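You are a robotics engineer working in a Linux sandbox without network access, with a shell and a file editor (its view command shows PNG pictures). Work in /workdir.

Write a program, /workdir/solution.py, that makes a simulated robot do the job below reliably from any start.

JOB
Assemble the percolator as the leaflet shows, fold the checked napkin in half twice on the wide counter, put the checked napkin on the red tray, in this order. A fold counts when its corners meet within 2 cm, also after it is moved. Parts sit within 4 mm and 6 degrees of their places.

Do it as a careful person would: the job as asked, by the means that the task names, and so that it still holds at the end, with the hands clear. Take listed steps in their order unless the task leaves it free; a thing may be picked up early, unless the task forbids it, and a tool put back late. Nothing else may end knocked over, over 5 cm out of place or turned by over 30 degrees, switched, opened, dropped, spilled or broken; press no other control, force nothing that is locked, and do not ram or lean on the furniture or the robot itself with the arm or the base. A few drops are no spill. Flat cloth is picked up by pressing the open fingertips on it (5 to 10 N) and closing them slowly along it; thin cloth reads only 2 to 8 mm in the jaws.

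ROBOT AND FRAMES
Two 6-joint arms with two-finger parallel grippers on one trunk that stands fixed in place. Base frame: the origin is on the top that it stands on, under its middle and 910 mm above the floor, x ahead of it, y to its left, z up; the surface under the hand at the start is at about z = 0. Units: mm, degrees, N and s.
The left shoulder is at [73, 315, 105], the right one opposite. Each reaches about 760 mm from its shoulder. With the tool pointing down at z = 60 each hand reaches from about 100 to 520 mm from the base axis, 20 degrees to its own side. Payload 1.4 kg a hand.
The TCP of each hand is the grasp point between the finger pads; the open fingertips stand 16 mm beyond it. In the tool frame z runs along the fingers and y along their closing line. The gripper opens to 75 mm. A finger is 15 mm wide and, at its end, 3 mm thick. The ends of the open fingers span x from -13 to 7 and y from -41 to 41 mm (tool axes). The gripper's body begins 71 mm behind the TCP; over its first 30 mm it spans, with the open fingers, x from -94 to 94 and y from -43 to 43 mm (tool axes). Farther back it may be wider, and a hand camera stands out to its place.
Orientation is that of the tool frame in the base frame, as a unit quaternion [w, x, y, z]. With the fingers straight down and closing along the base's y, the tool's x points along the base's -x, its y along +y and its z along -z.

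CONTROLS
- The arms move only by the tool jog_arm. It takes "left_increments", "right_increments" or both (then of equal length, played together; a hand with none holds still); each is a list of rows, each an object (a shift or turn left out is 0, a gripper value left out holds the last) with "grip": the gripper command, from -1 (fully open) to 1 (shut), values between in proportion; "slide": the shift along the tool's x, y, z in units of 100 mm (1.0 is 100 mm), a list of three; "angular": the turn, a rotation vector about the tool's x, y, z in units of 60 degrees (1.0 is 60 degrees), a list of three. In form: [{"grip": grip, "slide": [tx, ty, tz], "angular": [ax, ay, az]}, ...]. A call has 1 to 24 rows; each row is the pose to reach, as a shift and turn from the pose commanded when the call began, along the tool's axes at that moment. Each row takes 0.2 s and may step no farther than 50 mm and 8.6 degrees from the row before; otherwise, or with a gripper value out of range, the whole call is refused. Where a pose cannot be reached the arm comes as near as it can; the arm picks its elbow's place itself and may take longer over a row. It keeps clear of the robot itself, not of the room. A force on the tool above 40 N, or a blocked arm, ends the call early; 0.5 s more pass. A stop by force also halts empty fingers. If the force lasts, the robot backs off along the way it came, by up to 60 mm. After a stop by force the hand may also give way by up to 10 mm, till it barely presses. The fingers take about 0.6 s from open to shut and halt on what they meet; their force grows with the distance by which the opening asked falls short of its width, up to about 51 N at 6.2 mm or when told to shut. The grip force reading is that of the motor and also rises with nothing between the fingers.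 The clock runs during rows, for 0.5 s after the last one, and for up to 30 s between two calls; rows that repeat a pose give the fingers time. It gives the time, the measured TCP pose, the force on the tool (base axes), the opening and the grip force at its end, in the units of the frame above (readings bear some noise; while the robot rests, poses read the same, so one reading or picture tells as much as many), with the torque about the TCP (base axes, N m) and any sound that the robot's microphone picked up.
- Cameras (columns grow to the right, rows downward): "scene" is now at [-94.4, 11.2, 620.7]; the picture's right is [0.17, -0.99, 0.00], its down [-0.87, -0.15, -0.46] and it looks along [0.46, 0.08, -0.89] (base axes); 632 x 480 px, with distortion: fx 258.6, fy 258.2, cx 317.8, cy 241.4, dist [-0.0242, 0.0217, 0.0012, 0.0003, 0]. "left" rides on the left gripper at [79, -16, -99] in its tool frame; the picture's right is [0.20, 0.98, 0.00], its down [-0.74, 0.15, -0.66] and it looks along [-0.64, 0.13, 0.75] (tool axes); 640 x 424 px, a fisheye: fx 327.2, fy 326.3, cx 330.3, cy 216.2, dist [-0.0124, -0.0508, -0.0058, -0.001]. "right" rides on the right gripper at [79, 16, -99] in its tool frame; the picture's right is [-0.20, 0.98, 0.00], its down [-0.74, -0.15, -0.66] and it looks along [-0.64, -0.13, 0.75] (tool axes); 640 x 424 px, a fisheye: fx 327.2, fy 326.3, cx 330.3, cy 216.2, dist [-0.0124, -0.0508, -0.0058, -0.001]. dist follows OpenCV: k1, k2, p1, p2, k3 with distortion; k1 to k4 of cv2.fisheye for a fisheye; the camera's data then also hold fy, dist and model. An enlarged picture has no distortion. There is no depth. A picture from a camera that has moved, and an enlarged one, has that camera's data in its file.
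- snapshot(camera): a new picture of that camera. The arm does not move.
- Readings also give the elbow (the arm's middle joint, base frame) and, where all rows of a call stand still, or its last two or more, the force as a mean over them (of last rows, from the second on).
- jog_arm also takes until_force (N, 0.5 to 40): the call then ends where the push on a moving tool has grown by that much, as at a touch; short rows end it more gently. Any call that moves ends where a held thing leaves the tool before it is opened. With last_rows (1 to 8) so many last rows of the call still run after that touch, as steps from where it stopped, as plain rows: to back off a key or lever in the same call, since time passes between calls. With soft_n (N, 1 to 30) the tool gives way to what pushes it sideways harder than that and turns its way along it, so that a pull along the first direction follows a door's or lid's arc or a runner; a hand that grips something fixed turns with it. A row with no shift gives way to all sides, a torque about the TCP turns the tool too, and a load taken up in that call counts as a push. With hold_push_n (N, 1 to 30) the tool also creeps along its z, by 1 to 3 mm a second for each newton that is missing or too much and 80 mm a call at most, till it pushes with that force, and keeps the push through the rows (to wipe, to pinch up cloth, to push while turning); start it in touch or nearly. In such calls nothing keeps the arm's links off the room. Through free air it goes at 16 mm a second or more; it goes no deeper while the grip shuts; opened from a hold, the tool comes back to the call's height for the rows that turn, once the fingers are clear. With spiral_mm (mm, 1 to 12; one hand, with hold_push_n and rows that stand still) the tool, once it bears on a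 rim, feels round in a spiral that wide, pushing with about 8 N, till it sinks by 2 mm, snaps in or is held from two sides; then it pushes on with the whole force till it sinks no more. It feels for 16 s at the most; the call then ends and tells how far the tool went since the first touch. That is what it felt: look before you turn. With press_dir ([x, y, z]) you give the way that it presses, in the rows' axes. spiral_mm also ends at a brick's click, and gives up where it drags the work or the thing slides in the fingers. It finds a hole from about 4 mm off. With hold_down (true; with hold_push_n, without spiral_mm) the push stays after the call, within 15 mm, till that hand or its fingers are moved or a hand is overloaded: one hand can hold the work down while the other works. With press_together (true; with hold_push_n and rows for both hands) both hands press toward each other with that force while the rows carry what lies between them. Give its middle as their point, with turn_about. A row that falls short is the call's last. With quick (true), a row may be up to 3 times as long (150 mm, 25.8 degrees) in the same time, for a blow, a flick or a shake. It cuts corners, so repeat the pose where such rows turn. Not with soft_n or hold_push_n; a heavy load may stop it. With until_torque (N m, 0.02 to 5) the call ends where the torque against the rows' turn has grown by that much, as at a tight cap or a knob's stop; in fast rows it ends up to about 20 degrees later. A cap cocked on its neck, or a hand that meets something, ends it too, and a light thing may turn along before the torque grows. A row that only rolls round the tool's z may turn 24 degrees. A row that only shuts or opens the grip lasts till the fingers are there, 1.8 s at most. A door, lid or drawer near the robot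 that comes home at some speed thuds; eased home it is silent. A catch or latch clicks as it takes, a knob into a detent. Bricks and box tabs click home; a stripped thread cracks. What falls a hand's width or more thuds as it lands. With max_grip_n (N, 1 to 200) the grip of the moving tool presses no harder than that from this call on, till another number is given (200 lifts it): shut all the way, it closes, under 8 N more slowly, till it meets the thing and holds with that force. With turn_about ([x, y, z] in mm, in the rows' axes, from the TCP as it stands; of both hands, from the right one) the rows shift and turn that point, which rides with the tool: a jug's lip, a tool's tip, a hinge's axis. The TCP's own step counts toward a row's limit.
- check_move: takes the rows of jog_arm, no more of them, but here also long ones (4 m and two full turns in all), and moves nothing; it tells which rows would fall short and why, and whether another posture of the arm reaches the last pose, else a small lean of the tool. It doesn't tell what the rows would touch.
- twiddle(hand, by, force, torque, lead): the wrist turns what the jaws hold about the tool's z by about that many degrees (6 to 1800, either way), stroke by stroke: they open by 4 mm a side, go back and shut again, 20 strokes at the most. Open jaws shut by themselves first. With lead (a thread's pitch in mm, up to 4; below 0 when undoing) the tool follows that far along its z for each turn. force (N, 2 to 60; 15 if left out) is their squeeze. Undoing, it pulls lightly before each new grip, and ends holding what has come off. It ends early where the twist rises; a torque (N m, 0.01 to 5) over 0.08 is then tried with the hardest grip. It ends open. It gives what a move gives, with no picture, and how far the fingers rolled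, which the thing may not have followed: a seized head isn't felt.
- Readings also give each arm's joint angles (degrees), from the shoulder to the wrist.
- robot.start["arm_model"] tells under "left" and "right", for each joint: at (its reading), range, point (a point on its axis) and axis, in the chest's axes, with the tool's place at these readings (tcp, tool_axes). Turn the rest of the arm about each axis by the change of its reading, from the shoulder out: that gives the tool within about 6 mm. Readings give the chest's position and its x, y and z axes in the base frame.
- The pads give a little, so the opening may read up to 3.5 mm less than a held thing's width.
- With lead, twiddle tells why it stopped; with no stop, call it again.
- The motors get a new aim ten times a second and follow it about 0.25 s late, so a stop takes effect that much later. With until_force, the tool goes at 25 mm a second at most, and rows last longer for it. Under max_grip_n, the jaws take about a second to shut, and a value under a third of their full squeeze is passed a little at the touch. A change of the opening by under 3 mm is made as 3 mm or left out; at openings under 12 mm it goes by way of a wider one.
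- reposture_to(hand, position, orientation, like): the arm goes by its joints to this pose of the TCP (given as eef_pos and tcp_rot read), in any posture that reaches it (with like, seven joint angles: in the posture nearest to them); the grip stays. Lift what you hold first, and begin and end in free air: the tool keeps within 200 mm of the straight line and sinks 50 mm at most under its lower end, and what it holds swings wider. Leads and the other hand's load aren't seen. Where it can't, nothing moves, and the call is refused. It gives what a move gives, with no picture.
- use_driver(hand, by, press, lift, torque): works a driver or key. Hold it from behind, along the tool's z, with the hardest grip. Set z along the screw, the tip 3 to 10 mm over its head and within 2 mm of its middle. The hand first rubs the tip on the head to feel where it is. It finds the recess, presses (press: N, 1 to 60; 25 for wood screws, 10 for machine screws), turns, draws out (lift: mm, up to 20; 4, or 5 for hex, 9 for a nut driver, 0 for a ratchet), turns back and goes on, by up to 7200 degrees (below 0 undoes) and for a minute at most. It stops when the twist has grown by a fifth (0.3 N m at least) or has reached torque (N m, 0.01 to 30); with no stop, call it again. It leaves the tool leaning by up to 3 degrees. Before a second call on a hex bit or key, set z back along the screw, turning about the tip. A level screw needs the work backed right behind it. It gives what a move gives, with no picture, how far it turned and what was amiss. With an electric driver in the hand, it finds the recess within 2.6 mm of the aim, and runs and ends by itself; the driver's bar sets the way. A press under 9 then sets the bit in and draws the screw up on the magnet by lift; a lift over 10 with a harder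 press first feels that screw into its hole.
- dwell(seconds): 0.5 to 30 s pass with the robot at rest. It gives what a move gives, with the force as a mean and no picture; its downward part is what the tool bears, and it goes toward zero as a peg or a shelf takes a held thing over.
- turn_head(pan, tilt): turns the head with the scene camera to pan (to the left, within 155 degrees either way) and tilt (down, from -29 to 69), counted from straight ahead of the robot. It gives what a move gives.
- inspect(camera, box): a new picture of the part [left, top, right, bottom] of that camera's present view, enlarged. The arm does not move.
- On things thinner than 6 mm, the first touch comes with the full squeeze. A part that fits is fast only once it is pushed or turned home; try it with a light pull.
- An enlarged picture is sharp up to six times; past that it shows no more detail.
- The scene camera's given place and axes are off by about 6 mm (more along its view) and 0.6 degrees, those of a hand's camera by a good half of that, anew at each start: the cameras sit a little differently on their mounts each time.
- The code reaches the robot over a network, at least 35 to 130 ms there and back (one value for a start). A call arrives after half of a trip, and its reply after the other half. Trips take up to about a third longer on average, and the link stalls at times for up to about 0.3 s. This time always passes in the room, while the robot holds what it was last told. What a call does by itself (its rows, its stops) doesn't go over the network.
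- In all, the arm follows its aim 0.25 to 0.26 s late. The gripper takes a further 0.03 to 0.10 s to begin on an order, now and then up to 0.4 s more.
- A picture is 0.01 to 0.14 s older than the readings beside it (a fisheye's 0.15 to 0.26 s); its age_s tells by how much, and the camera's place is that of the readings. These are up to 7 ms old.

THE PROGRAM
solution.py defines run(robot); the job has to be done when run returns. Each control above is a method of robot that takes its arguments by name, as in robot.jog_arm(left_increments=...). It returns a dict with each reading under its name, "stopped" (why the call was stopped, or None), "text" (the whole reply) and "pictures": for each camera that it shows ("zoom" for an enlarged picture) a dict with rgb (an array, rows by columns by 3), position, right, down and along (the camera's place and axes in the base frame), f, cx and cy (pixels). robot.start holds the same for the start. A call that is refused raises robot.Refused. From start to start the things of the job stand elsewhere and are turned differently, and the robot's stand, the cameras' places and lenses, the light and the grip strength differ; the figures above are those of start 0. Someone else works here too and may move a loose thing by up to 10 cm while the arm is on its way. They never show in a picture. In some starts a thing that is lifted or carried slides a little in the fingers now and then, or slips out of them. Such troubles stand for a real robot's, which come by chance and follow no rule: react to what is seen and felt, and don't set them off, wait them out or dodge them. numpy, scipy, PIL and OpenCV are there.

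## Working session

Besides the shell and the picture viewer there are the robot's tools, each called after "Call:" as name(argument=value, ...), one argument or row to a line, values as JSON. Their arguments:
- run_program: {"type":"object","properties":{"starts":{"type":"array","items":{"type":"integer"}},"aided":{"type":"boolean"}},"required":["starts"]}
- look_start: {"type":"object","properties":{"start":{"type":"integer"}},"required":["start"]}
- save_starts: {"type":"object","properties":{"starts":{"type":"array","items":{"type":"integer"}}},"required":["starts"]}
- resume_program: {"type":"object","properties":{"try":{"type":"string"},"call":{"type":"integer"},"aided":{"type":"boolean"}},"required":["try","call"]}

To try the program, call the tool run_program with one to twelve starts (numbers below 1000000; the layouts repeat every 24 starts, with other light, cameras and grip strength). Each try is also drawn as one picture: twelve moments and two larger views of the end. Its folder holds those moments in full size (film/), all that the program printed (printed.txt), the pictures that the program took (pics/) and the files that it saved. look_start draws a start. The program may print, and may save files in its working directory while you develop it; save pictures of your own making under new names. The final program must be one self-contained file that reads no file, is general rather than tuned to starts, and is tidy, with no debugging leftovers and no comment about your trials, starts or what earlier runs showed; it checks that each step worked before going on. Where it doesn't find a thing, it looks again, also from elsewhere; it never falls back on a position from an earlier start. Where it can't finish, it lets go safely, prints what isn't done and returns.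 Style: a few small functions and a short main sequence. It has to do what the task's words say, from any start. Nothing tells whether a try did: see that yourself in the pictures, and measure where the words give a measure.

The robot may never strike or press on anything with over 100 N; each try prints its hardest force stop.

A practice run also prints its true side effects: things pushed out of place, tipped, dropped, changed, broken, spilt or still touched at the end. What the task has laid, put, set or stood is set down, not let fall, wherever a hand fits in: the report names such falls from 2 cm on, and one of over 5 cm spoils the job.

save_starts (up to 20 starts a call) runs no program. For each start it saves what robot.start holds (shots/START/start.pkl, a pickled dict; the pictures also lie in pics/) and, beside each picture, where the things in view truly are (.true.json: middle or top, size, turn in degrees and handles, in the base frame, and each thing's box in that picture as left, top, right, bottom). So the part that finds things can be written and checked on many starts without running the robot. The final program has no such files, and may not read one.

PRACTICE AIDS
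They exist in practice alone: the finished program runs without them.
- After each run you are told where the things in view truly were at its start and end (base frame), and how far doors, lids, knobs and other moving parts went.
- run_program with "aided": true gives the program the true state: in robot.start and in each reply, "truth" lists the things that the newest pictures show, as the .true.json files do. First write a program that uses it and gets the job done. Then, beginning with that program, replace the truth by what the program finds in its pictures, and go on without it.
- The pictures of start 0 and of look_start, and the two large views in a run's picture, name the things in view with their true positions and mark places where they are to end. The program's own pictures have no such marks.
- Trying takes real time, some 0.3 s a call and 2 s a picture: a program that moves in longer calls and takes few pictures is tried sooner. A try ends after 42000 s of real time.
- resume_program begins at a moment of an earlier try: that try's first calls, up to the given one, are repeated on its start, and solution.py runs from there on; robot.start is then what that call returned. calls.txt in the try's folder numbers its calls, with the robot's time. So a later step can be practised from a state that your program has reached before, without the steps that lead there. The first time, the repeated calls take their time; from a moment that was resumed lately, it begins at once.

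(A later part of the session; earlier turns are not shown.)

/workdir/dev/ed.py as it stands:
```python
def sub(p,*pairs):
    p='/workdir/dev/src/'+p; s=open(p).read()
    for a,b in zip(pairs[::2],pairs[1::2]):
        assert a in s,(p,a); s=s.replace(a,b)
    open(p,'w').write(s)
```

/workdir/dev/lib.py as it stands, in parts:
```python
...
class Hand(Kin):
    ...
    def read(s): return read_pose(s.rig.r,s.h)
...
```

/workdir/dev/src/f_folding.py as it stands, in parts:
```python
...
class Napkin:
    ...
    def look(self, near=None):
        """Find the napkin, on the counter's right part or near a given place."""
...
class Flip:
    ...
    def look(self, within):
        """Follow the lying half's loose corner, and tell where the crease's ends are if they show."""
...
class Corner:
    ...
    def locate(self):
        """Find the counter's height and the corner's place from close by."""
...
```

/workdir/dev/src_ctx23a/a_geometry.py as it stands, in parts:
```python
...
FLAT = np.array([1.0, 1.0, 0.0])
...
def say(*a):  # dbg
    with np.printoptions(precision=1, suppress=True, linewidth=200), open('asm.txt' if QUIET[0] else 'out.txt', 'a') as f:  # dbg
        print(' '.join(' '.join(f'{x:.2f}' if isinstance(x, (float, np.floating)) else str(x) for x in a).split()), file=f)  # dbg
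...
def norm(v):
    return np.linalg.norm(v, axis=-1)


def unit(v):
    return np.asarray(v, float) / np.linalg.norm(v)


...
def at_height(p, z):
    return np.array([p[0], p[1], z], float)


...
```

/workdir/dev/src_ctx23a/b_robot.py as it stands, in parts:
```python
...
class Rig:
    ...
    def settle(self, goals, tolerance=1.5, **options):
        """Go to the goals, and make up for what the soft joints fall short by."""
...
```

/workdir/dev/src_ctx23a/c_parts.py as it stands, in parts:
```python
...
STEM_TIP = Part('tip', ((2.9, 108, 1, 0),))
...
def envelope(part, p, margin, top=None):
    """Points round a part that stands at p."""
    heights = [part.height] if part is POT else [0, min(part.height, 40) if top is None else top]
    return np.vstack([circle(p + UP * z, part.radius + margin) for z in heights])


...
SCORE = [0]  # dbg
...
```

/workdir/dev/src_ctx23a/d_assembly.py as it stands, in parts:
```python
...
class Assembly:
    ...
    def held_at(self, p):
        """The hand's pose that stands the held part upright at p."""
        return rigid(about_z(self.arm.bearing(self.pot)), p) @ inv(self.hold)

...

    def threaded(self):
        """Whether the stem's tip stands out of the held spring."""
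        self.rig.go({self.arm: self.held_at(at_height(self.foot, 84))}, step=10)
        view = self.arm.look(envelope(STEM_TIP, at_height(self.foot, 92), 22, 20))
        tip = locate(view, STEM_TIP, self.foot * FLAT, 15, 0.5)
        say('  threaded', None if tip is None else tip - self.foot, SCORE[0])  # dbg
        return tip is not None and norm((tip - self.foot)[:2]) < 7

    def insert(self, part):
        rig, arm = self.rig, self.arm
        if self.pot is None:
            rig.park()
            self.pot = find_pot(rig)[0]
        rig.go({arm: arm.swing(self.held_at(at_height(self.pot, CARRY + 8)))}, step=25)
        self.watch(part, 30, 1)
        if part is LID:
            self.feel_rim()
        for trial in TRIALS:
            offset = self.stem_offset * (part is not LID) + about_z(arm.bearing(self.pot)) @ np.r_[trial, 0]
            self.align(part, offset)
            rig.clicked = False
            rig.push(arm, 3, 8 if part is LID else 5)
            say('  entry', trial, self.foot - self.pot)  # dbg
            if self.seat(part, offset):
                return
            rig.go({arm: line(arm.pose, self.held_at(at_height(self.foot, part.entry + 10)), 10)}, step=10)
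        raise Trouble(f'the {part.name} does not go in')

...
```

```bash
cd /workdir && sed -n 41,200p runs/157_start165/asm.txt | grep -v -E "^(held|sight pot|err)" | cut -c1-110 | head -30; cat dev/src/c_parts.py
```

```text
entry (0, 0) [ 2.1 -0.5 106.6]
entry (-2, 0) [ -1.5 4. 107.3]
entry (2, 0) [ 1.2 1. 106.6]
entry (-4, 0) [-4.1 4.5 98. ]
threaded [ 4.8 -3.4 -87.4] 0.75
seat [-2.5 2.8 63.2]
after [-28.1 -10.4 6. 166. ]
tip [ 1.8 -0.1 0. ] 0.74 [ 1.9 -0.4 4. 0. ]
strainer [426. 347.5 4. ] [421. 341. 4. 0.]
strainer grasp [12. 7.4 18. ] 7.39
sight strainer [-5.5 -3.3 -1.4] 0.84
sight strainer [ 0.4 0.4 -0.9] 0.74
sight strainer [ 0.4 -1. -0.4] 0.67
tip err [-0.9 0.6 -1.5] width 13.50
entry (0, 0) [ 1.1 -0.2 99.8]
seat [ 1.8 -0.5 51.3]
after [ 2.9 0.6 48. 0. ]
tip [1.8 0.9 0. ] 0.67 [1.9 0.6 4. 0. ]
seen None 0.20
after [ 2.9 0.6 48. 0. ]
tip [1.6 0.9 0. ] 0.70 [1.9 0.6 4. 0. ]
seen None 0.21
# ---------------------------------------------------------------- finding the parts

# rings: circular edges as (radius, height, weight, only the near half shows); body: height of the wide part;
# grip: height at which it is held; entry, seat: height of its foot where it first meets the pot or stem, and at the end
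Part = namedtuple('Part', 'name rings radius height body grip opening entry seat', defaults=[0] * 7)
POT = Part('pot', ((42, 114.4, .7, 0), (42, 113.2, .7, 1), (39.85, 115, 1, 0), (38.8, 115, .6, 0)), 42, 115)
STEM_TIP = Part('tip', ((2.9, 108, 1, 0),))
STEM = Part('pump stem', ((36.5, 2.5, 1, 0), (37, 1.9, .7, 0)), 37, 104, 3, 82, 60, 115, 4)
SPRING = Part('spring', ((7.2, 15.7, 1, 0), (6.3, 15.7, 1, 0), (7.2, .3, 1, 1)), 7.5, 16, 16, 3, 45, 108, 61)
STRAINER = Part('strainer', ((28.5, 35.3, .8, 0), (25.5, 35.8, 1, 0), (28.3, .7, .6, 1), (7.7, 33.8, .3, 0),
                             (4.5, 33.8, .3, 0)), 29, 36, 36, 25, 26, 108, 64)
DISC = Part('spreader disc', ((29.3, 2, 1, 0), (30, 1.4, .7, 0), (8.4, 12, .2, 0), (5.2, 12, .2, 0)),
            30, 12, 3, 5, 45, 108, 100)
LID = Part('lid', ((43, 7.8, 1, 0), (43, 6, .7, 1), (7, 39, .3, 0)), 43, 39, 8, 22, 55, 115, 109)
PARTS = (STEM, SPRING, STRAINER, DISC, LID)
TRAY_HALF, TRAY_FLOOR = 130, 4
FOUND = 0.4  # the least score of a part that is really there


def envelope(part, p, margin, top=None):
    """Points round a part that stands at p."""
    heights = [part.height] if part is POT else [0, min(part.height, 40) if top is None else top]
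    return np.vstack([circle(p + UP * z, part.radius + margin) for z in heights])


def edge_maps(view, p, step):
    """Per pixel: the edge's doubled direction with saturated and with graded strength, and whether it is seen."""
    s = max(0.8, 0.45 * step * view.f[0] / norm(p - view.eye))
    gy, gx = np.gradient(cv2.GaussianBlur(np.sqrt(view.rgb), (0, 0), s) * np.float32(s), axis=(0, 1))
    a, b, m = np.sum(gx * gx - gy * gy, -1), np.sum(2 * gx * gy, -1), np.sum(gx * gx + gy * gy, -1) + 0.08
    seen = cv2.dilate(view.hidden, np.ones((3, 3)), iterations=int(2 * s)) == 0
    return [(np.dstack([a / n, b / n, 1 + 0 * m]) * seen[..., None]).astype(np.float32) for n in (m, m ** 0.75)]


def ring_scores(view, maps, part, T, moves, n):
    """How well the part's rings lie on edges, for each move (shift, turn about its first ring) from the pose T."""
    out = circle([0, 0, 0], 1, n) @ T[:3, :3].T
    near = out @ unit((view.eye - T[:3, 3]) * FLAT) > 0.35
    rings = np.vstack([np.c_[r * out + (z - part.rings[0][1]) * T[:3, 2], np.cross(T[:3, 2], out), [w] * n][near | (not half)]
                       for r, z, w, half in part.rings])
    scores, weights = [], rings[:, 6]
    for batch in np.array_split(moves[:, None], len(moves) // 2000 + 1):
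        points = apply(T, UP * part.rings[0][1]) + rings[:, :3] + batch[..., :3] + np.cross(batch[..., 3:], rings[:, :3])
        uv = view.pixels(points)
        dx, dy = np.moveaxis(view.pixels(points + rings[:, 3:6] / 2) - uv, -1, 0)
        a, b, seen = np.moveaxis(np.nan_to_num(sample(maps, uv)), -1, 0)
        along = (a * (dy * dy - dx * dx) - 2 * b * dx * dy) / (dx * dx + dy * dy + 1e-12)
        scores.append(along @ weights / (seen @ weights + 0.12 * weights.sum()))
    return np.concatenate(scores)


def spring_scores(view, p, span, step):
    """Places round p, and how much each looks like a small, finely striped cylinder."""
    res = step / 3
    grid = plane(p - span - 25, p + span + 25, p[2] + 8, res)
    image = cv2.GaussianBlur(np.sqrt(view.top_down(grid)), (0, 0), 0.7)
    busy = np.sum(np.nan_to_num(np.gradient(image, axis=(0, 1))) ** 2, axis=(0, -1))
    ray, n = p + UP * 8 - view.eye, int(26 / res)
    slant, xy = ray[:2] / ray[2] * 7, np.dstack(np.mgrid[-n:n + 1, -n:n + 1]) * res
    distance = norm(xy - np.clip(xy @ slant / (slant @ slant), -1, 1)[..., None] * slant)
    inside, around = distance < 7.7, (distance >= 7.7) & (distance < 13)
    scores = 1.6 * cv2.filter2D(np.sqrt(busy / (busy + 0.5)), -1, inside / inside.sum() - around / around.sum())
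    within = np.abs(grid - p)[..., :2].max(-1) <= span
    return grid[within] - UP * 8, scores[within]


def search(view, part, T, span, step, depth=0):
    """Places round the pose T, with the part's score at each."""
    if part is SPRING and step > 1:
        return spring_scores(view, T[:3, 3], span, step)
    steps = np.arange(-(span // step), span // step + 1) * step
    moves = lattice(steps, steps, np.arange(-(depth // 2), depth // 2 + 1) * 2, [0], [0], [0])
    maps = edge_maps(view, apply(T, UP * part.rings[0][1]), step)[0]
    return T[:3, 3] + moves[:, :3], ring_scores(view, maps, part, T, moves, 32)


def refine(view, part, T, depth=0, tilt=0):
    """The pose near T at which the part fits best, and its score; depth and tilt say how far these may be off."""
    pivot = apply(T, UP * part.rings[0][1])
    ray = np.r_[(pivot - view.eye) / abs(pivot - view.eye)[2], 0, 0, 0]
    free = np.array([*np.eye(6)[:2], 1.5 * ray, *0.02 * np.eye(6)[3:5]])[:5 if tilt else 3 if depth else 2]
    steps, spread = lattice(*[(0, -1, 1)] * len(free)) @ free, np.array([1e3, 1e3, depth or 1, tilt or 1, tilt or 1, 1])
    move = np.zeros(6)
    for step in (1, 0.5, 0.25):
        saturated, graded = edge_maps(view, pivot, step)
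        for size in [step] * 5 + [step / 2] * 2:
            moves = move + steps * size
            scores = ring_scores(view, graded, part, T, moves, 72)
            move = moves[np.argmax(scores * (1 - 0.02 * np.sum((moves / spread) ** 2, 1)))]
    R = rotvec(move[3:])
    return (rigid(R @ T[:3, :3], pivot + move[:3] + R @ (T[:3, 3] - pivot)),
            ring_scores(view, saturated, part, T, move[None], 72)[0])


def best_fit(view, part, T, span, step, depth=0, tilt=0):
    """The part's best pose within `span` to the sides and `depth` in height of the pose T, and its score."""
    places, scores = search(view, part, T, span, step, depth)
    T, score = rigid(T[:3, :3], places[scores.argmax()]), scores.max()
    return (T, score) if part is SPRING and step > 1 else refine(view, part, T, min(depth, 4), tilt)


def locate(view, part, p, span, step, depth=0):
    """The place of a part that stands near p, or None if it isn't there."""
    T, score = best_fit(view, part, rigid(p=p), span, step, depth)
    dump(view, part, T, score)  # dbg
    return T[:3, 3] if score > FOUND else None


COUNT = [0]  # dbg
def dump(view, part, T, score):  # dbg
    COUNT[0] += 1; im = view.rgb[..., ::-1].astype(np.uint8).copy(); im[view.hidden > 0] = im[view.hidden > 0] // 2 + np.uint8([60, 0, 60])  # dbg
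    for r, z, *_ in part.rings or [(7.5, 0), (7.5, 16)]:  # dbg
        for u in view.pixels(apply(T, circle(UP * z, r, 40))): cv2.circle(im, tuple(np.clip(u, -999, 9999).round().astype(int).tolist()), 1, (0, 255, 255), -1)  # dbg
    cv2.putText(im, f'{COUNT[0]} {score:.2f}', (5, 25), 0, 0.8, (255, 255, 255), 2); cv2.imwrite(f'f{COUNT[0]:03d}_{part.name[:4]}.jpg', im); SCORE[0] = score  # dbg
SCORE = [0]  # dbg
def find_pot(rig, top=POT):
    """The pot's place, and the scene camera's picture of it: a round rim or lid over a blue body."""
    view = rig.scene((170, 600), (-100, 330), (0, 115))
    places, scores = search(view, top, rigid(p=(385, 115, top.seat)), 200, 2.5)
    body = places[:, None] * FLAT + UP[None] * [[20], [50], [80]]
    red, green, blue = np.moveaxis(sample(blur(view.rgb, 3), view.pixels(body)), -1, 0)
    scores += 0.3 * np.mean((blue > 1.1 * red) & (blue > green), 1)
    pot = locate(view, top, places[scores.argmax()], 5, 1.5)
    if pot is None:
        raise Trouble('the pot is not in sight')
    return pot * FLAT, view


def find_tray(view):
    """The pose of the red tray's middle."""
    grid = plane((50, 0), (700, 680), 8, 4)
    red, green, _ = np.moveaxis(view.top_down(grid) + 4, -1, 0)
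    redness, best = np.nan_to_num(np.clip(3 * (red - green) / (red + green), -1, 1)), []
    for yaw in range(0, 90, 3):
        reach = np.abs(plane((-212, -212), (213, 213), 0, 4) @ about_z(yaw)).max(-1) - TRAY_HALF
        inside, outside = (reach < 0) & (reach > -30), (reach > 0) & (reach < 20)
        scores = cv2.filter2D(redness, -1, inside / inside.sum() - outside / outside.sum(), borderType=cv2.BORDER_CONSTANT)
        best.append((scores.max(), yaw, scores.argmax()))
    score, yaw, index = max(best)
    if score < 0.7:
        raise Trouble('the red tray is not in sight')
    return rigid(about_z(yaw), at_height(grid.reshape(-1, 3)[index], TRAY_FLOOR))


def off_tray(tray, points):
    """How far the points lie outside the tray; below 0 inside it."""
    return np.abs(apply(inv(tray), points)[..., :2]).max(-1) - TRAY_HALF


def survey(view, tray, parts, ruled_out):
    """Where the parts stand: the clearest one is settled first, and hides its place from the others."""
    maps, found, taken = {part: search(view, part, tray, 230, 2.5) for part in parts}, {}, []
    for part, (places, scores) in maps.items():
        scores -= 0.15 * (off_tray(tray, places) > -12) + 0.4 * (part is SPRING)
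        for place in ruled_out:
            scores[norm(places - place) < 10] = -1
    while maps:
        part = max(maps, key=lambda k: maps[k][1].max())
        places, scores = maps.pop(part)
        place = found[part] = places[scores.argmax()]
        if off_tray(tray, place) > 0:
            place[2] = 0
        top = place + (place - view.eye) * FLAT * part.body / view.eye[2]
        for other, (places, scores) in maps.items():
            scores[np.minimum(norm(places - place), norm(places - top)) < part.radius + min(other.radius / 2, 12)] = -1
    return found
```

```bash
cd /workdir && python3 - <<'E'
import glob,re,numpy as np
num=lambda l:[float(x) for x in re.findall(r'-?\d+\.\d*|nan',l)]
for d in sorted(glob.glob('runs/*_start*')):
    try: L=open(d+'/asm.txt').read().split('\n')
    except: continue
    i=[k for k,l in enumerate(L) if l.startswith('sight spring')]
    if len(i)<3: continue
    s=num(L[i[-1]]); te=num(L[i[-1]+1]); e=[num(l) for l in L[i[-1]:] if l.startswith('err')]
    if len(e)<2 or len(s)<4: continue
    e=e[1]
    th=[l for l in L if l.startswith('threaded')]; j=L.index(th[-1]) if th else len(L)
    print(d[5:].replace('_start',':'),s[:2],s[3],'te',te[:2],'w',te[3],'off',np.round(np.array(e[3:5])-e[:2],1) if len(e)>4 else '', 'n',sum(l.startswith('entry') for l in L[i[-1]:j]),'th',[round(np.hypot(*num(l)[:2]),1) if 'None' not in l else None for l in th].__repr__().replace('np.float64',''))
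E
```

```text
047:12 [-3.2, -1.1] 0.66 te [-4.1, -0.2] w 12.5 off [-0.2 -1.2] n 1 th [(2.6)]
047:2 [1.6, 0.0] 0.54 te [3.5, -0.8] w 13.3 off [-1.1  2.3] n 3 th [(4.3)]
047:4 [-1.5, 0.4] 0.57 te [-3.8, -0.5] w 12.6 off [ 1.6 -0.6] n 2 th [(0.4)]
047:9 [-2.1, -1.3] 0.57 te [-2.0, -1.9] w 12.6 off [-1.2 -1.9] n 1 th [(1.2)]
048:12 [-2.4, -0.8] 0.68 te [-1.0, -1.1] w 12.8 off [-1.5 -0.5] n 1 th [(3.0)]
048:2 [1.2, 0.5] 0.55 te [1.9, 1.7] w 13.7 off [0.7 0.9] n 3 th [(17.3), None, (2.4)]
048:4 [0.3, -0.3] 0.58 te [2.7, 3.9] w 12.6 off [-0.9  0.9] n 1 th [(0.6)]
048:9 [-2.0, -0.3] 0.6 te [-2.1, -0.7] w 13.4 off [-2.5 -2.4] n 1 th [(1.1)]
058:29 [-1.9, -1.2] 0.48 te [-3.6, -2.0] w 12.5 off [ 4.  -2.6] n 2 th [(5.1)]
058:3 [0.6, -0.7] 0.44 te [0.2, -1.0] w 12.9 off [2.3 0.8] n 1 th [(1.0)]
058:42 [0.6, 0.4] 0.6 te [1.3, 2.8] w 12.5 off [-0.1  0. ] n 1 th [(2.2)]
143:144 [0.1, -0.8] 0.49 te [1.2, 3.1] w 12.6 off [0.4 0.6] n 1 th [(1.4)]
143:145 [1.2, -0.2] 0.57 te [0.7, -0.6] w 13.5 off [-1.3 -0.4] n 5 th [(10.1), (2.1)]
143:146 [2.1, 0.2] 0.54 te [0.1, -0.6] w 13.5 off [-1.1  2.8] n 3 th [(3.4)]
143:147 [1.1, 1.3] 0.51 te [1.4, -0.1] w 12.7 off [ 0.7 -0.5] n 7 th [None, None, None, (2.8)]
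143:148 [0.2, -0.5] 0.58 te [0.4, -0.0] w 12.6 off [0.4 1.2] n 1 th [(2.6)]
143:149 [-1.3, -2.4] 0.72 te [1.8, -1.8] w 12.6 off [0.4 0.3] n 1 th [(3.8)]
143:150 [-0.4, -1.2] 0.62 te [0.2, -2.2] w 13.2 off [2.5 2.3] n 1 th [(2.3)]
143:151 [1.8, -0.1] 0.54 te [3.2, -0.8] w 13.5 off [-1.3  1.8] n 1 th [(3.6)]
143:152 [3.0, -0.5] 0.58 te [1.2, 0.3] w 13.5 off [-0.6  1.1] n 1 th [(2.6)]
143:153 [-2.7, -1.6] 0.53 te [-3.2, -2.0] w 13.2 off [ 1.5 -0.3] n 1 th [(1.5)]
143:154 [-0.4, -0.7] 0.56 te [-0.6, 1.8] w 13.2 off [1.  0.4] n 1 th [(0.8)]
143:155 [1.2, 0.5] 0.68 te [0.0, -1.1] w 13.5 off [ 0.8 -0.8] n 1 th [(3.1)]
157:156 [-0.3, 0.0] 0.59 te [2.7, 1.5] w 13.4 off [-1.6  2.1] n 3 th [(4.5)]
157:157 [0.7, 0.0] 0.56 te [-0.1, 3.9] w 13.5 off [2.7 2.6] n 1 th [(1.5)]
157:158 [1.6, 0.2] 0.59 te [2.1, -0.6] w 12.6 off [ 1.8 -0.3] n 1 th [(1.5)]
157:159 [-1.6, -0.6] 0.57 te [-1.4, -0.5] w 13.4 off [-1.  -1.5] n 1 th [(1.5)]
157:160 [3.1, 0.1] 0.55 te [1.9, -0.5] w 12.7 off [1.5 0.7] n 1 th [(2.3)]
157:161 [2.6, 1.5] 0.61 te [1.2, -0.0] w 13.2 off [0.6 0.5] n 1 th [(1.5)]
157:162 [1.6, 0.1] 0.56 te [2.5, -0.1] w 12.5 off [ 0.6 -1.4] n 1 th [(3.5)]
157:163 [-0.5, -0.5] 0.6 te [-3.6, -0.7] w 13.6 off [-1.7  2.3] n 1 th [(3.0)]
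157:164 [1.2, 0.3] 0.62 te [0.4, 1.4] w 12.9 off [-0.4  0. ] n 2 th [None, (1.1)]
157:165 [4.3, 0.4] 0.56 te [3.4, -0.9] w 12.9 off [-3.7  5.2] n 4 th [(5.9)]
157:166 [-0.1, -0.0] 0.5 te [0.1, 2.8] w 12.8 off [ 0.  -2.4] n 1 th [(1.6)]
157:167 [-3.0, 0.2] 0.49 te [-0.7, -0.0] w 12.6 off [ 4.5 -1.3] n 2 th [(1.6)]
```

```bash
cd /workdir && python3 - <<'E'
import sys; sys.path.insert(0,'dev')
from ed import sub
s=open('dev/src/d_assembly.py').read()
a=s.index('    def threaded(self):'); b=s.index('    def insert(self, part):')
new='''    def threaded(self):
        """Whether the stem's tip stands out of the held spring; in doubt, whether it follows the spring sideways."""
        goal = at_height(self.foot, 84)
        for sure, doubtful in ((4.5, 7), (8.5, 8.5)):
            self.rig.settle({self.arm: self.held_at(goal)}, 3, step=10)
            view = self.arm.look(envelope(STEM_TIP, at_height(self.foot, 92), 22, 20))
            tip = locate(view, STEM_TIP, self.foot * FLAT, 15, 0.5)
            say('  threaded', None if tip is None else tip - self.foot, SCORE[0])  # dbg
            if tip is None or norm(offset := tip - self.foot * FLAT) > doubtful:
                return False
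            if norm(offset) <= sure:
                return True
            goal = self.foot - 7 * unit(offset)

'''
open('dev/src/d_assembly.py','w').write(s[:a]+new+s[b:])
E
python3 dev/build.py
```

```text
1815 lines
```

Call:
run_program(
  starts=[204,205,206,207,208,209,210,211,212,213,214,215],
  aided=true,
)

```text
start 204: the program ran to its end; ended at 663 s after 508 calls; force stops 0; side effects: none; picture: runs/165_start204/film.png
truly, at the start (base frame, mm): percolator middle [433.0, 56.0, 58.0], turned -111.0 degrees; pump stem middle [369.0, 349.0, 56.0], turned -7.0 degrees; coil spring middle [298.0, 301.0, 12.0], turned -7.0 degrees; coffee strainer middle [244.0, 371.0, 22.0], turned -7.0 degrees; spreader disc middle [228.0, 240.0, 10.0], turned -7.0 degrees; percolator lid middle [352.0, 232.0, 24.0], turned -7.0 degrees; checked napkin middle [359.0, -247.0, 0.0], its own corners [[177.0, -76.0, 1.0], [191.0, -419.0, 1.0], [532.0, -411.0, 1.0], [518.0, -68.0, 1.0]], 100% lying open; wide counter top [400.0, -30.0, 0.0], turned -90.0 degrees; red tray top [302.0, 297.0, 4.0], turned -7.0 degrees; red tray middle [302.0, 297.0, 6.0], turned -7.0 degrees; microwave door middle [481.0, -593.0, 144.0], turned to 0.0 degrees (shut 0.0, open 100.0); microwave time dial middle [236.0, -568.0, 149.0], turned to 0.0 degrees (shut 0.0, open 330.0); microwave stop button middle [258.0, -577.0, 47.0], slid to -0.0 (shut 0.0, open 2.0); microwave start button middle [214.0, -577.0, 47.0], slid to -0.0 (shut 0.0, open 2.0); splint basket middle [630.0, 580.0, 43.0], turned -180.0 degrees; percolator leaflet middle [723.0, 89.0, 133.0], turned -81.0 degrees
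truly, at the end (base frame, mm): percolator middle [433.0, 55.0, 58.0], turned -111.0 degrees; percolator lid middle [430.0, 46.0, 129.0], turned -26.0 degrees; checked napkin middle [293.0, 301.0, 7.0], its own corners [[207.0, 241.0, 8.0], [199.0, 224.0, 5.0], [196.0, 231.0, 6.0], [201.0, 250.0, 6.0]], 28% lying open; wide counter top [400.0, -30.0, 0.0], turned -90.0 degrees; red tray top [302.0, 297.0, 4.0], turned -7.0 degrees; red tray middle [302.0, 297.0, 6.0], turned -7.0 degrees; microwave time dial middle [236.0, -568.0, 149.0], turned to 0.0 degrees (shut 0.0, open 330.0); microwave door middle [481.0, -593.0, 144.0], turned to 0.0 degrees (shut 0.0, open 100.0); microwave stop button middle [258.0, -577.0, 47.0], slid to -0.0 (shut 0.0, open 2.0)
truly, parts that move: microwave door turns from 0 (shut) to 100 (open) degrees: 0 at the start, 0 to 0 on the way, 0 at the end; microwave time dial turns from 0 (shut) to 330 (open) degrees: 0 at the start, 0 to 0 on the way, 0 at the end; microwave stop button slides from 0 (shut) to 2 (open) mm: -0 at the start, -0 to -0 on the way, -0 at the end; microwave start button slides from 0 (shut) to 2 (open) mm: -0 at the start, -0 to -0 on the way, -0 at the end; microwave turntable turns from 0 (shut) to 90 (open) degrees: 0 at the start, 0 to 0 on the way, 0 at the end; toaster cancel button slides from 0 (shut) to 2 (open) mm: -0 at the start, -0 to -0 on the way, -0 at the end; toaster browning dial turns from 0 (shut) to 250 (open) degrees: 100 at the start, 100 to 100 on the way, 100 at the end; toaster lever slides from 0 (shut) to 76 (open) mm: -0 at the start, -0 to -0 on the way, -0 at the end
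Trying again: the strainer is not where it was seen

start 205: the program ran to its end; ended at 1006 s after 837 calls; force stops 0; side effects: none; picture: runs/165_start205/film.png
truly, at the start (base frame, mm): percolator middle [338.0, 90.0, 58.0], turned 171.0 degrees; pump stem middle [395.0, 305.0, 56.0], turned -78.0 degrees; coil spring middle [327.0, 356.0, 12.0], turned -78.0 degrees; coffee strainer middle [375.0, 429.0, 22.0], turned -78.0 degrees; spreader disc middle [245.0, 402.0, 10.0], turned -78.0 degrees; percolator lid middle [279.0, 283.0, 24.0], turned -78.0 degrees; checked napkin middle [426.0, -171.0, 0.0], its own corners [[266.0, 22.0, 1.0], [237.0, -320.0, 1.0], [577.0, -355.0, 1.0], [606.0, -14.0, 1.0]], 100% lying open; wide counter top [400.0, 70.0, 0.0], turned -90.0 degrees; red tray top [324.0, 351.0, 4.0], turned -78.0 degrees; microwave door middle [481.0, -493.0, 144.0], turned to 0.0 degrees (shut 0.0, open 100.0); red tray middle [324.0, 351.0, 6.0], turned -78.0 degrees; microwave time dial middle [236.0, -468.0, 149.0], turned to 0.0 degrees (shut 0.0, open 330.0); microwave stop button middle [258.0, -477.0, 47.0], slid to -0.0 (shut 0.0, open 2.0); microwave start button middle [214.0, -477.0, 47.0], slid to -0.0 (shut 0.0, open 2.0); orange t-shirt middle [195.0, 794.0, 2.0], its own corners (two of the hem, then the upper outer ends) [[362.0, 1025.0, 2.0], [29.0, 1025.0, 2.0], [-57.0, 679.0, 3.0], [447.0, 679.0, 3.0]], the middle of its top edge [195.0, 591.0, 2.0], 100% lying open; microwave turntable middle [472.0, -663.0, 49.0], turned to 0.0 degrees (shut 0.0, open 90.0)
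truly, at the end (base frame, mm): percolator middle [339.0, 92.0, 58.0], turned 168.0 degrees; percolator lid middle [329.0, 94.0, 129.0], turned -125.0 degrees; checked napkin middle [328.0, -183.0, 3.0], its own corners [[511.0, -202.0, 2.0], [188.0, -282.0, 1.0], [161.0, -284.0, 1.0], [486.0, -251.0, 1.0]], 54% lying open; wide counter top [400.0, 70.0, 0.0], turned -90.0 degrees; red tray top [324.0, 351.0, 4.0], turned -78.0 degrees; microwave time dial middle [236.0, -468.0, 149.0], turned to 0.0 degrees (shut 0.0, open 330.0); microwave door middle [481.0, -493.0, 144.0], turned to 0.0 degrees (shut 0.0, open 100.0); microwave stop button middle [258.0, -477.0, 47.0], slid to -0.0 (shut 0.0, open 2.0); microwave start button middle [214.0, -477.0, 47.0], slid to -0.0 (shut 0.0, open 2.0); red tray middle [324.0, 351.0, 6.0], turned -78.0 degrees; glass dish middle [425.0, -678.0, 296.0], turned 180.0 degrees
truly, parts that move: microwave door turns from 0 (shut) to 100 (open) degrees: 0 at the start, 0 to 0 on the way, 0 at the end; microwave time dial turns from 0 (shut) to 330 (open) degrees: 0 at the start, 0 to 0 on the way, 0 at the end; microwave stop button slides from 0 (shut) to 2 (open) mm: -0 at the start, -0 to -0 on the way, -0 at the end; microwave start button slides from 0 (shut) to 2 (open) mm: -0 at the start, -0 to -0 on the way, -0 at the end; microwave turntable turns from 0 (shut) to 90 (open) degrees: 0 at the start, 0 to 0 on the way, 0 at the end; toaster cancel button slides from 0 (shut) to 2 (open) mm: -0 at the start, -0 to -0 on the way, -0 at the end; toaster browning dial turns from 0 (shut) to 250 (open) degrees: 100 at the start, 100 to 100 on the way, 100 at the end
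Trying again: the fingers do not catch the corner
Trying again: the fingers do not catch the corner
Trying again: the fingers do not catch the corner
Stopping, as the fingers do not catch the corner. Not done: fold it again, put it on the tray.

start 206: the program ran to its end; ended at 1032 s after 978 calls; force stops 0; side effects: none; picture: runs/165_start206/film.png
truly, at the start (base frame, mm): percolator middle [438.0, 12.0, 58.0], turned 94.0 degrees; pump stem middle [498.0, 330.0, 56.0], turned 14.0 degrees; coil spring middle [449.0, 260.0, 12.0], turned 14.0 degrees; coffee strainer middle [374.0, 305.0, 22.0], turned 14.0 degrees; spreader disc middle [406.0, 177.0, 10.0], turned 14.0 degrees; percolator lid middle [524.0, 215.0, 24.0], turned 14.0 degrees; checked napkin middle [421.0, -301.0, 0.0], its own corners [[258.0, -111.0, 1.0], [235.0, -453.0, 1.0], [575.0, -483.0, 1.0], [599.0, -141.0, 1.0]], 100% lying open; wide counter top [400.0, -30.0, 0.0], turned -90.0 degrees; red tray top [454.0, 257.0, 4.0], turned 14.0 degrees; red tray middle [454.0, 257.0, 6.0], turned 14.0 degrees; microwave door middle [481.0, -593.0, 144.0], turned to 0.0 degrees (shut 0.0, open 100.0); microwave time dial middle [236.0, -568.0, 149.0], turned to 0.0 degrees (shut 0.0, open 330.0); microwave stop button middle [258.0, -577.0, 47.0], slid to -0.0 (shut 0.0, open 2.0); microwave start button middle [214.0, -577.0, 47.0], slid to -0.0 (shut 0.0, open 2.0); splint basket middle [630.0, 580.0, 43.0], turned -180.0 degrees; percolator leaflet middle [737.0, -13.0, 133.0], turned -90.0 degrees
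truly, at the end (base frame, mm): percolator middle [438.0, 12.0, 58.0], turned 94.0 degrees; percolator lid middle [437.0, 22.0, 129.0], turned -12.0 degrees; checked napkin middle [452.0, 248.0, 8.0], its own corners [[474.0, 156.0, 15.0], [360.0, 145.0, 5.0], [353.0, 143.0, 6.0], [460.0, 166.0, 19.0]], 34% lying open; wide counter top [400.0, -30.0, 0.0], turned -90.0 degrees; red tray top [454.0, 257.0, 4.0], turned 14.0 degrees; microwave time dial middle [236.0, -568.0, 149.0], turned to 0.0 degrees (shut 0.0, open 330.0); red tray middle [454.0, 257.0, 6.0], turned 14.0 degrees; microwave door middle [481.0, -593.0, 144.0], turned to 0.0 degrees (shut 0.0, open 100.0); microwave stop button middle [258.0, -577.0, 47.0], slid to -0.0 (shut 0.0, open 2.0)
truly, parts that move: microwave door turns from 0 (shut) to 100 (open) degrees: 0 at the start, 0 to 0 on the way, 0 at the end; microwave time dial turns from 0 (shut) to 330 (open) degrees: 0 at the start, 0 to 0 on the way, 0 at the end; microwave stop button slides from 0 (shut) to 2 (open) mm: -0 at the start, -0 to -0 on the way, -0 at the end; microwave start button slides from 0 (shut) to 2 (open) mm: -0 at the start, -0 to -0 on the way, -0 at the end; toaster cancel button slides from 0 (shut) to 2 (open) mm: -0 at the start, -0 to -0 on the way, -0 at the end; microwave turntable turns from 0 (shut) to 90 (open) degrees: 0 at the start, 0 to 0 on the way, 0 at the end; toaster browning dial turns from 0 (shut) to 250 (open) degrees: 100 at the start, 100 to 100 on the way, 100 at the end; back bar stool seat turns from -90 (shut) to 90 (open) degrees: 0 at the start, 0 to 0 on the way, 0 at the end
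Trying again: the spring does not go in
Trying again: the spring does not go in
Trying again: the spring does not go in
Trying again: the napkin is not where it was seen

start 207: the program ran to its end; ended at 717 s after 564 calls; force stops 0; side effects: none; picture: runs/165_start207/film.png
truly, at the start (base frame, mm): percolator middle [431.0, 76.0, 58.0], turned 178.0 degrees; pump stem middle [247.0, 307.0, 56.0], turned -166.0 degrees; coil spring middle [296.0, 377.0, 12.0], turned -166.0 degrees; coffee strainer middle [371.0, 331.0, 22.0], turned -166.0 degrees; spreader disc middle [340.0, 459.0, 10.0], turned -166.0 degrees; percolator lid middle [222.0, 422.0, 24.0], turned -166.0 degrees; checked napkin middle [406.0, -187.0, 0.0], its own corners [[267.0, 22.0, 1.0], [203.0, -315.0, 1.0], [537.0, -386.0, 1.0], [602.0, -49.0, 1.0]], 100% lying open; wide counter top [400.0, 70.0, 0.0], turned -90.0 degrees; red tray top [292.0, 380.0, 4.0], turned -166.0 degrees; red tray middle [292.0, 380.0, 6.0], turned -166.0 degrees; microwave door middle [481.0, -493.0, 144.0], turned to 0.0 degrees (shut 0.0, open 100.0); microwave stop button middle [258.0, -477.0, 47.0], slid to -0.0 (shut 0.0, open 2.0); microwave start button middle [214.0, -477.0, 47.0], slid to -0.0 (shut 0.0, open 2.0); orange t-shirt middle [195.0, 794.0, 2.0], its own corners (two of the hem, then the upper outer ends) [[362.0, 1025.0, 2.0], [29.0, 1025.0, 2.0], [-57.0, 679.0, 3.0], [447.0, 679.0, 3.0]], the middle of its top edge [195.0, 591.0, 2.0], 100% lying open; microwave turntable middle [472.0, -663.0, 49.0], turned to 0.0 degrees (shut 0.0, open 90.0)
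truly, at the end (base frame, mm): percolator middle [431.0, 76.0, 58.0], turned 178.0 degrees; percolator lid middle [421.0, 77.0, 129.0], turned 108.0 degrees; checked napkin middle [282.0, 374.0, 9.0], its own corners [[225.0, 286.0, 26.0], [234.0, 289.0, 5.0], [214.0, 289.0, 5.0], [241.0, 272.0, 34.0]], 28% lying open; wide counter top [400.0, 70.0, 0.0], turned -90.0 degrees; red tray top [292.0, 380.0, 4.0], turned -166.0 degrees; microwave time dial middle [236.0, -468.0, 149.0], turned to 0.0 degrees (shut 0.0, open 330.0); microwave door middle [481.0, -493.0, 144.0], turned to 0.0 degrees (shut 0.0, open 100.0); microwave stop button middle [258.0, -477.0, 47.0], slid to -0.0 (shut 0.0, open 2.0); microwave start button middle [214.0, -477.0, 47.0], slid to -0.0 (shut 0.0, open 2.0); red tray middle [292.0, 380.0, 6.0], turned -166.0 degrees; glass dish middle [425.0, -678.0, 296.0], turned 180.0 degrees
truly, parts that move: microwave door turns from 0 (shut) to 100 (open) degrees: 0 at the start, 0 to 0 on the way, 0 at the end; microwave stop button slides from 0 (shut) to 2 (open) mm: -0 at the start, -0 to -0 on the way, -0 at the end; microwave start button slides from 0 (shut) to 2 (open) mm: -0 at the start, -0 to -0 on the way, -0 at the end; microwave turntable turns from 0 (shut) to 90 (open) degrees: 0 at the start, 0 to 0 on the way, 0 at the end; microwave time dial turns from 0 (shut) to 330 (open) degrees: 0 at the start, 0 to 0 on the way, 0 at the end; toaster cancel button slides from 0 (shut) to 2 (open) mm: -0 at the start, -0 to -0 on the way, -0 at the end; toaster browning dial turns from 0 (shut) to 250 (open) degrees: 100 at the start, 100 to 100 on the way, 100 at the end; toaster lever slides from 0 (shut) to 76 (open) mm: -0 at the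 start, -0 to -0 on the way, -0 at the end

start 208: the program ran to its end; ended at 714 s after 572 calls; force stops 0; side effects: none; picture: runs/165_start208/film.png
truly, at the start (base frame, mm): percolator middle [419.0, 35.0, 58.0], turned -173.0 degrees; pump stem middle [414.0, 209.0, 56.0], turned -82.0 degrees; coil spring middle [350.0, 265.0, 12.0], turned -82.0 degrees; coffee strainer middle [403.0, 335.0, 22.0], turned -82.0 degrees; spreader disc middle [272.0, 317.0, 10.0], turned -82.0 degrees; percolator lid middle [296.0, 195.0, 24.0], turned -82.0 degrees; checked napkin middle [323.0, -234.0, 0.0], its own corners [[143.0, -59.0, 1.0], [152.0, -402.0, 1.0], [494.0, -401.0, 1.0], [485.0, -58.0, 1.0]], 100% lying open; wide counter top [350.0, -30.0, 0.0], turned -90.0 degrees; red tray top [346.0, 261.0, 4.0], turned -82.0 degrees; red tray middle [346.0, 261.0, 6.0], turned -82.0 degrees; microwave door middle [431.0, -593.0, 144.0], turned to 0.0 degrees (shut 0.0, open 100.0); percolator leaflet middle [646.0, 113.0, 133.0], turned -83.0 degrees; microwave time dial middle [186.0, -568.0, 149.0], turned to 0.0 degrees (shut 0.0, open 330.0); microwave stop button middle [208.0, -577.0, 47.0], slid to -0.0 (shut 0.0, open 2.0); splint basket middle [580.0, 580.0, 43.0], turned -180.0 degrees; microwave start button middle [164.0, -577.0, 47.0], slid to -0.0 (shut 0.0, open 2.0)
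truly, at the end (base frame, mm): percolator middle [418.0, 35.0, 58.0], turned -173.0 degrees; percolator lid middle [408.0, 34.0, 129.0], turned -100.0 degrees; checked napkin middle [343.0, 251.0, 7.0], its own corners [[282.0, 158.0, 6.0], [270.0, 162.0, 5.0], [266.0, 166.0, 5.0], [271.0, 165.0, 8.0]], 26% lying open; wide counter top [350.0, -30.0, 0.0], turned -90.0 degrees; red tray top [346.0, 261.0, 4.0], turned -82.0 degrees; microwave time dial middle [186.0, -568.0, 149.0], turned to 0.0 degrees (shut 0.0, open 330.0); red tray middle [346.0, 261.0, 6.0], turned -82.0 degrees; microwave door middle [431.0, -593.0, 144.0], turned to 0.0 degrees (shut 0.0, open 100.0); microwave stop button middle [208.0, -577.0, 47.0], slid to -0.0 (shut 0.0, open 2.0)
truly, parts that move: microwave door turns from 0 (shut) to 100 (open) degrees: 0 at the start, 0 to 0 on the way, 0 at the end; microwave time dial turns from 0 (shut) to 330 (open) degrees: 0 at the start, 0 to 0 on the way, 0 at the end; microwave stop button slides from 0 (shut) to 2 (open) mm: -0 at the start, -0 to -0 on the way, -0 at the end; microwave start button slides from 0 (shut) to 2 (open) mm: -0 at the start, -0 to -0 on the way, -0 at the end; microwave turntable turns from 0 (shut) to 90 (open) degrees: 0 at the start, 0 to 0 on the way, 0 at the end; toaster cancel button slides from 0 (shut) to 2 (open) mm: -0 at the start, -0 to -0 on the way, -0 at the end; back bar stool seat turns from -90 (shut) to 90 (open) degrees: 0 at the start, 0 to 0 on the way, 0 at the end
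Trying again: the spreader disc is not where it was seen

start 209: the program ran to its end; ended at 697 s after 550 calls; force stops 0; side effects: none; picture: runs/165_start209/film.png
truly, at the start (base frame, mm): percolator middle [354.0, 130.0, 58.0], turned -171.0 degrees; pump stem middle [406.0, 272.0, 56.0], turned -91.0 degrees; coil spring middle [351.0, 337.0, 12.0], turned -91.0 degrees; coffee strainer middle [414.0, 398.0, 22.0], turned -91.0 degrees; spreader disc middle [282.0, 400.0, 10.0], turned -91.0 degrees; percolator lid middle [288.0, 276.0, 24.0], turned -91.0 degrees; checked napkin middle [415.0, -180.0, 0.0], its own corners [[209.0, -39.0, 1.0], [275.0, -375.0, 1.0], [612.0, -316.0, 1.0], [545.0, 21.0, 1.0]], 100% lying open; wide counter top [400.0, 70.0, 0.0], turned -90.0 degrees; red tray top [347.0, 333.0, 4.0], turned -91.0 degrees; red tray middle [347.0, 333.0, 6.0], turned -91.0 degrees; microwave door middle [481.0, -493.0, 144.0], turned to 0.0 degrees (shut 0.0, open 100.0); microwave time dial middle [236.0, -468.0, 149.0], turned to 0.0 degrees (shut 0.0, open 330.0); microwave stop button middle [258.0, -477.0, 47.0], slid to -0.0 (shut 0.0, open 2.0); microwave start button middle [214.0, -477.0, 47.0], slid to -0.0 (shut 0.0, open 2.0); percolator leaflet middle [708.0, 161.0, 133.0], turned -84.0 degrees; microwave turntable middle [472.0, -663.0, 49.0], turned to 0.0 degrees (shut 0.0, open 90.0)
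truly, at the end (base frame, mm): percolator middle [355.0, 133.0, 58.0], turned -174.0 degrees; percolator lid middle [346.0, 132.0, 129.0], turned -104.0 degrees; checked napkin middle [336.0, 335.0, 11.0], its own corners [[286.0, 251.0, 24.0], [278.0, 242.0, 5.0], [266.0, 244.0, 5.0], [280.0, 257.0, 22.0]], 26% lying open; wide counter top [400.0, 70.0, 0.0], turned -90.0 degrees; red tray top [347.0, 333.0, 4.0], turned -91.0 degrees; microwave time dial middle [236.0, -468.0, 149.0], turned to 0.0 degrees (shut 0.0, open 330.0); microwave door middle [481.0, -493.0, 144.0], turned to 0.0 degrees (shut 0.0, open 100.0); microwave stop button middle [258.0, -477.0, 47.0], slid to -0.0 (shut 0.0, open 2.0); microwave start button middle [214.0, -477.0, 47.0], slid to -0.0 (shut 0.0, open 2.0); glass dish middle [425.0, -678.0, 296.0], turned 180.0 degrees; red tray middle [347.0, 333.0, 6.0], turned -91.0 degrees
truly, parts that move: microwave door turns from 0 (shut) to 100 (open) degrees: 0 at the start, 0 to 0 on the way, 0 at the end; microwave time dial turns from 0 (shut) to 330 (open) degrees: 0 at the start, 0 to 0 on the way, 0 at the end; microwave stop button slides from 0 (shut) to 2 (open) mm: -0 at the start, -0 to -0 on the way, -0 at the end; microwave start button slides from 0 (shut) to 2 (open) mm: -0 at the start, -0 to -0 on the way, -0 at the end; microwave turntable turns from 0 (shut) to 90 (open) degrees: 0 at the start, 0 to 0 on the way, 0 at the end; toaster cancel button slides from 0 (shut) to 2 (open) mm: -0 at the start, -0 to -0 on the way, -0 at the end; toaster browning dial turns from 0 (shut) to 250 (open) degrees: 100 at the start, 100 to 100 on the way, 100 at the end; back bar stool seat turns from -90 (shut) to 90 (open) degrees: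 0 at the start, 0 to 0 on the way, 0 at the end
Trying again: the spring was not gripped

start 210: the program ran to its end; ended at 626 s after 502 calls; force stops 0; side effects: none; picture: runs/165_start210/film.png
truly, at the start (base frame, mm): percolator middle [439.0, 66.0, 58.0], turned 9.0 degrees; pump stem middle [260.0, 223.0, 56.0], turned -161.0 degrees; coil spring middle [303.0, 296.0, 12.0], turned -161.0 degrees; coffee strainer middle [381.0, 257.0, 22.0], turned -161.0 degrees; spreader disc middle [339.0, 382.0, 10.0], turned -161.0 degrees; percolator lid middle [224.0, 335.0, 24.0], turned -161.0 degrees; checked napkin middle [376.0, -256.0, 0.0], its own corners [[175.0, -107.0, 1.0], [229.0, -446.0, 1.0], [568.0, -398.0, 1.0], [513.0, -60.0, 1.0]], 100% lying open; wide counter top [400.0, 20.0, 0.0], turned -90.0 degrees; red tray top [297.0, 299.0, 4.0], turned -161.0 degrees; red tray middle [297.0, 299.0, 6.0], turned -161.0 degrees; microwave door middle [481.0, -543.0, 144.0], turned to 0.0 degrees (shut 0.0, open 100.0); microwave time dial middle [236.0, -518.0, 149.0], turned to 0.0 degrees (shut 0.0, open 330.0); microwave stop button middle [258.0, -527.0, 47.0], slid to -0.0 (shut 0.0, open 2.0); percolator leaflet middle [680.0, 210.0, 133.0], turned -99.0 degrees; microwave start button middle [214.0, -527.0, 47.0], slid to -0.0 (shut 0.0, open 2.0); splint basket middle [630.0, 630.0, 43.0], turned -180.0 degrees
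truly, at the end (base frame, mm): percolator middle [439.0, 65.0, 58.0], turned 10.0 degrees; percolator lid middle [449.0, 67.0, 129.0], turned 117.0 degrees; checked napkin middle [292.0, 296.0, 9.0], its own corners [[273.0, 194.0, 7.0], [271.0, 189.0, 5.0], [265.0, 187.0, 5.0], [271.0, 195.0, 17.0]], 26% lying open; wide counter top [400.0, 20.0, 0.0], turned -90.0 degrees; red tray top [298.0, 299.0, 4.0], turned -161.0 degrees; microwave time dial middle [236.0, -518.0, 149.0], turned to 0.0 degrees (shut 0.0, open 330.0); red tray middle [298.0, 299.0, 6.0], turned -161.0 degrees; microwave door middle [481.0, -543.0, 144.0], turned to 0.0 degrees (shut 0.0, open 100.0); microwave stop button middle [258.0, -527.0, 47.0], slid to -0.0 (shut 0.0, open 2.0); microwave start button middle [214.0, -527.0, 47.0], slid to -0.0 (shut 0.0, open 2.0)
truly, parts that move: microwave door turns from 0 (shut) to 100 (open) degrees: 0 at the start, 0 to 0 on the way, 0 at the end; microwave time dial turns from 0 (shut) to 330 (open) degrees: 0 at the start, 0 to 0 on the way, 0 at the end; microwave stop button slides from 0 (shut) to 2 (open) mm: -0 at the start, -0 to -0 on the way, -0 at the end; microwave start button slides from 0 (shut) to 2 (open) mm: -0 at the start, -0 to -0 on the way, -0 at the end; microwave turntable turns from 0 (shut) to 90 (open) degrees: 0 at the start, 0 to 0 on the way, 0 at the end; toaster cancel button slides from 0 (shut) to 2 (open) mm: -0 at the start, -0 to -0 on the way, -0 at the end; toaster browning dial turns from 0 (shut) to 250 (open) degrees: 100 at the start, 100 to 100 on the way, 100 at the end; back bar stool seat turns from -90 (shut) to 90 (open) degrees: 0 at the start, 0 to 0 on the way, 0 at the end

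start 211: the program ran to its end; ended at 735 s after 586 calls; force stops 0; side effects: none; picture: runs/165_start211/film.png
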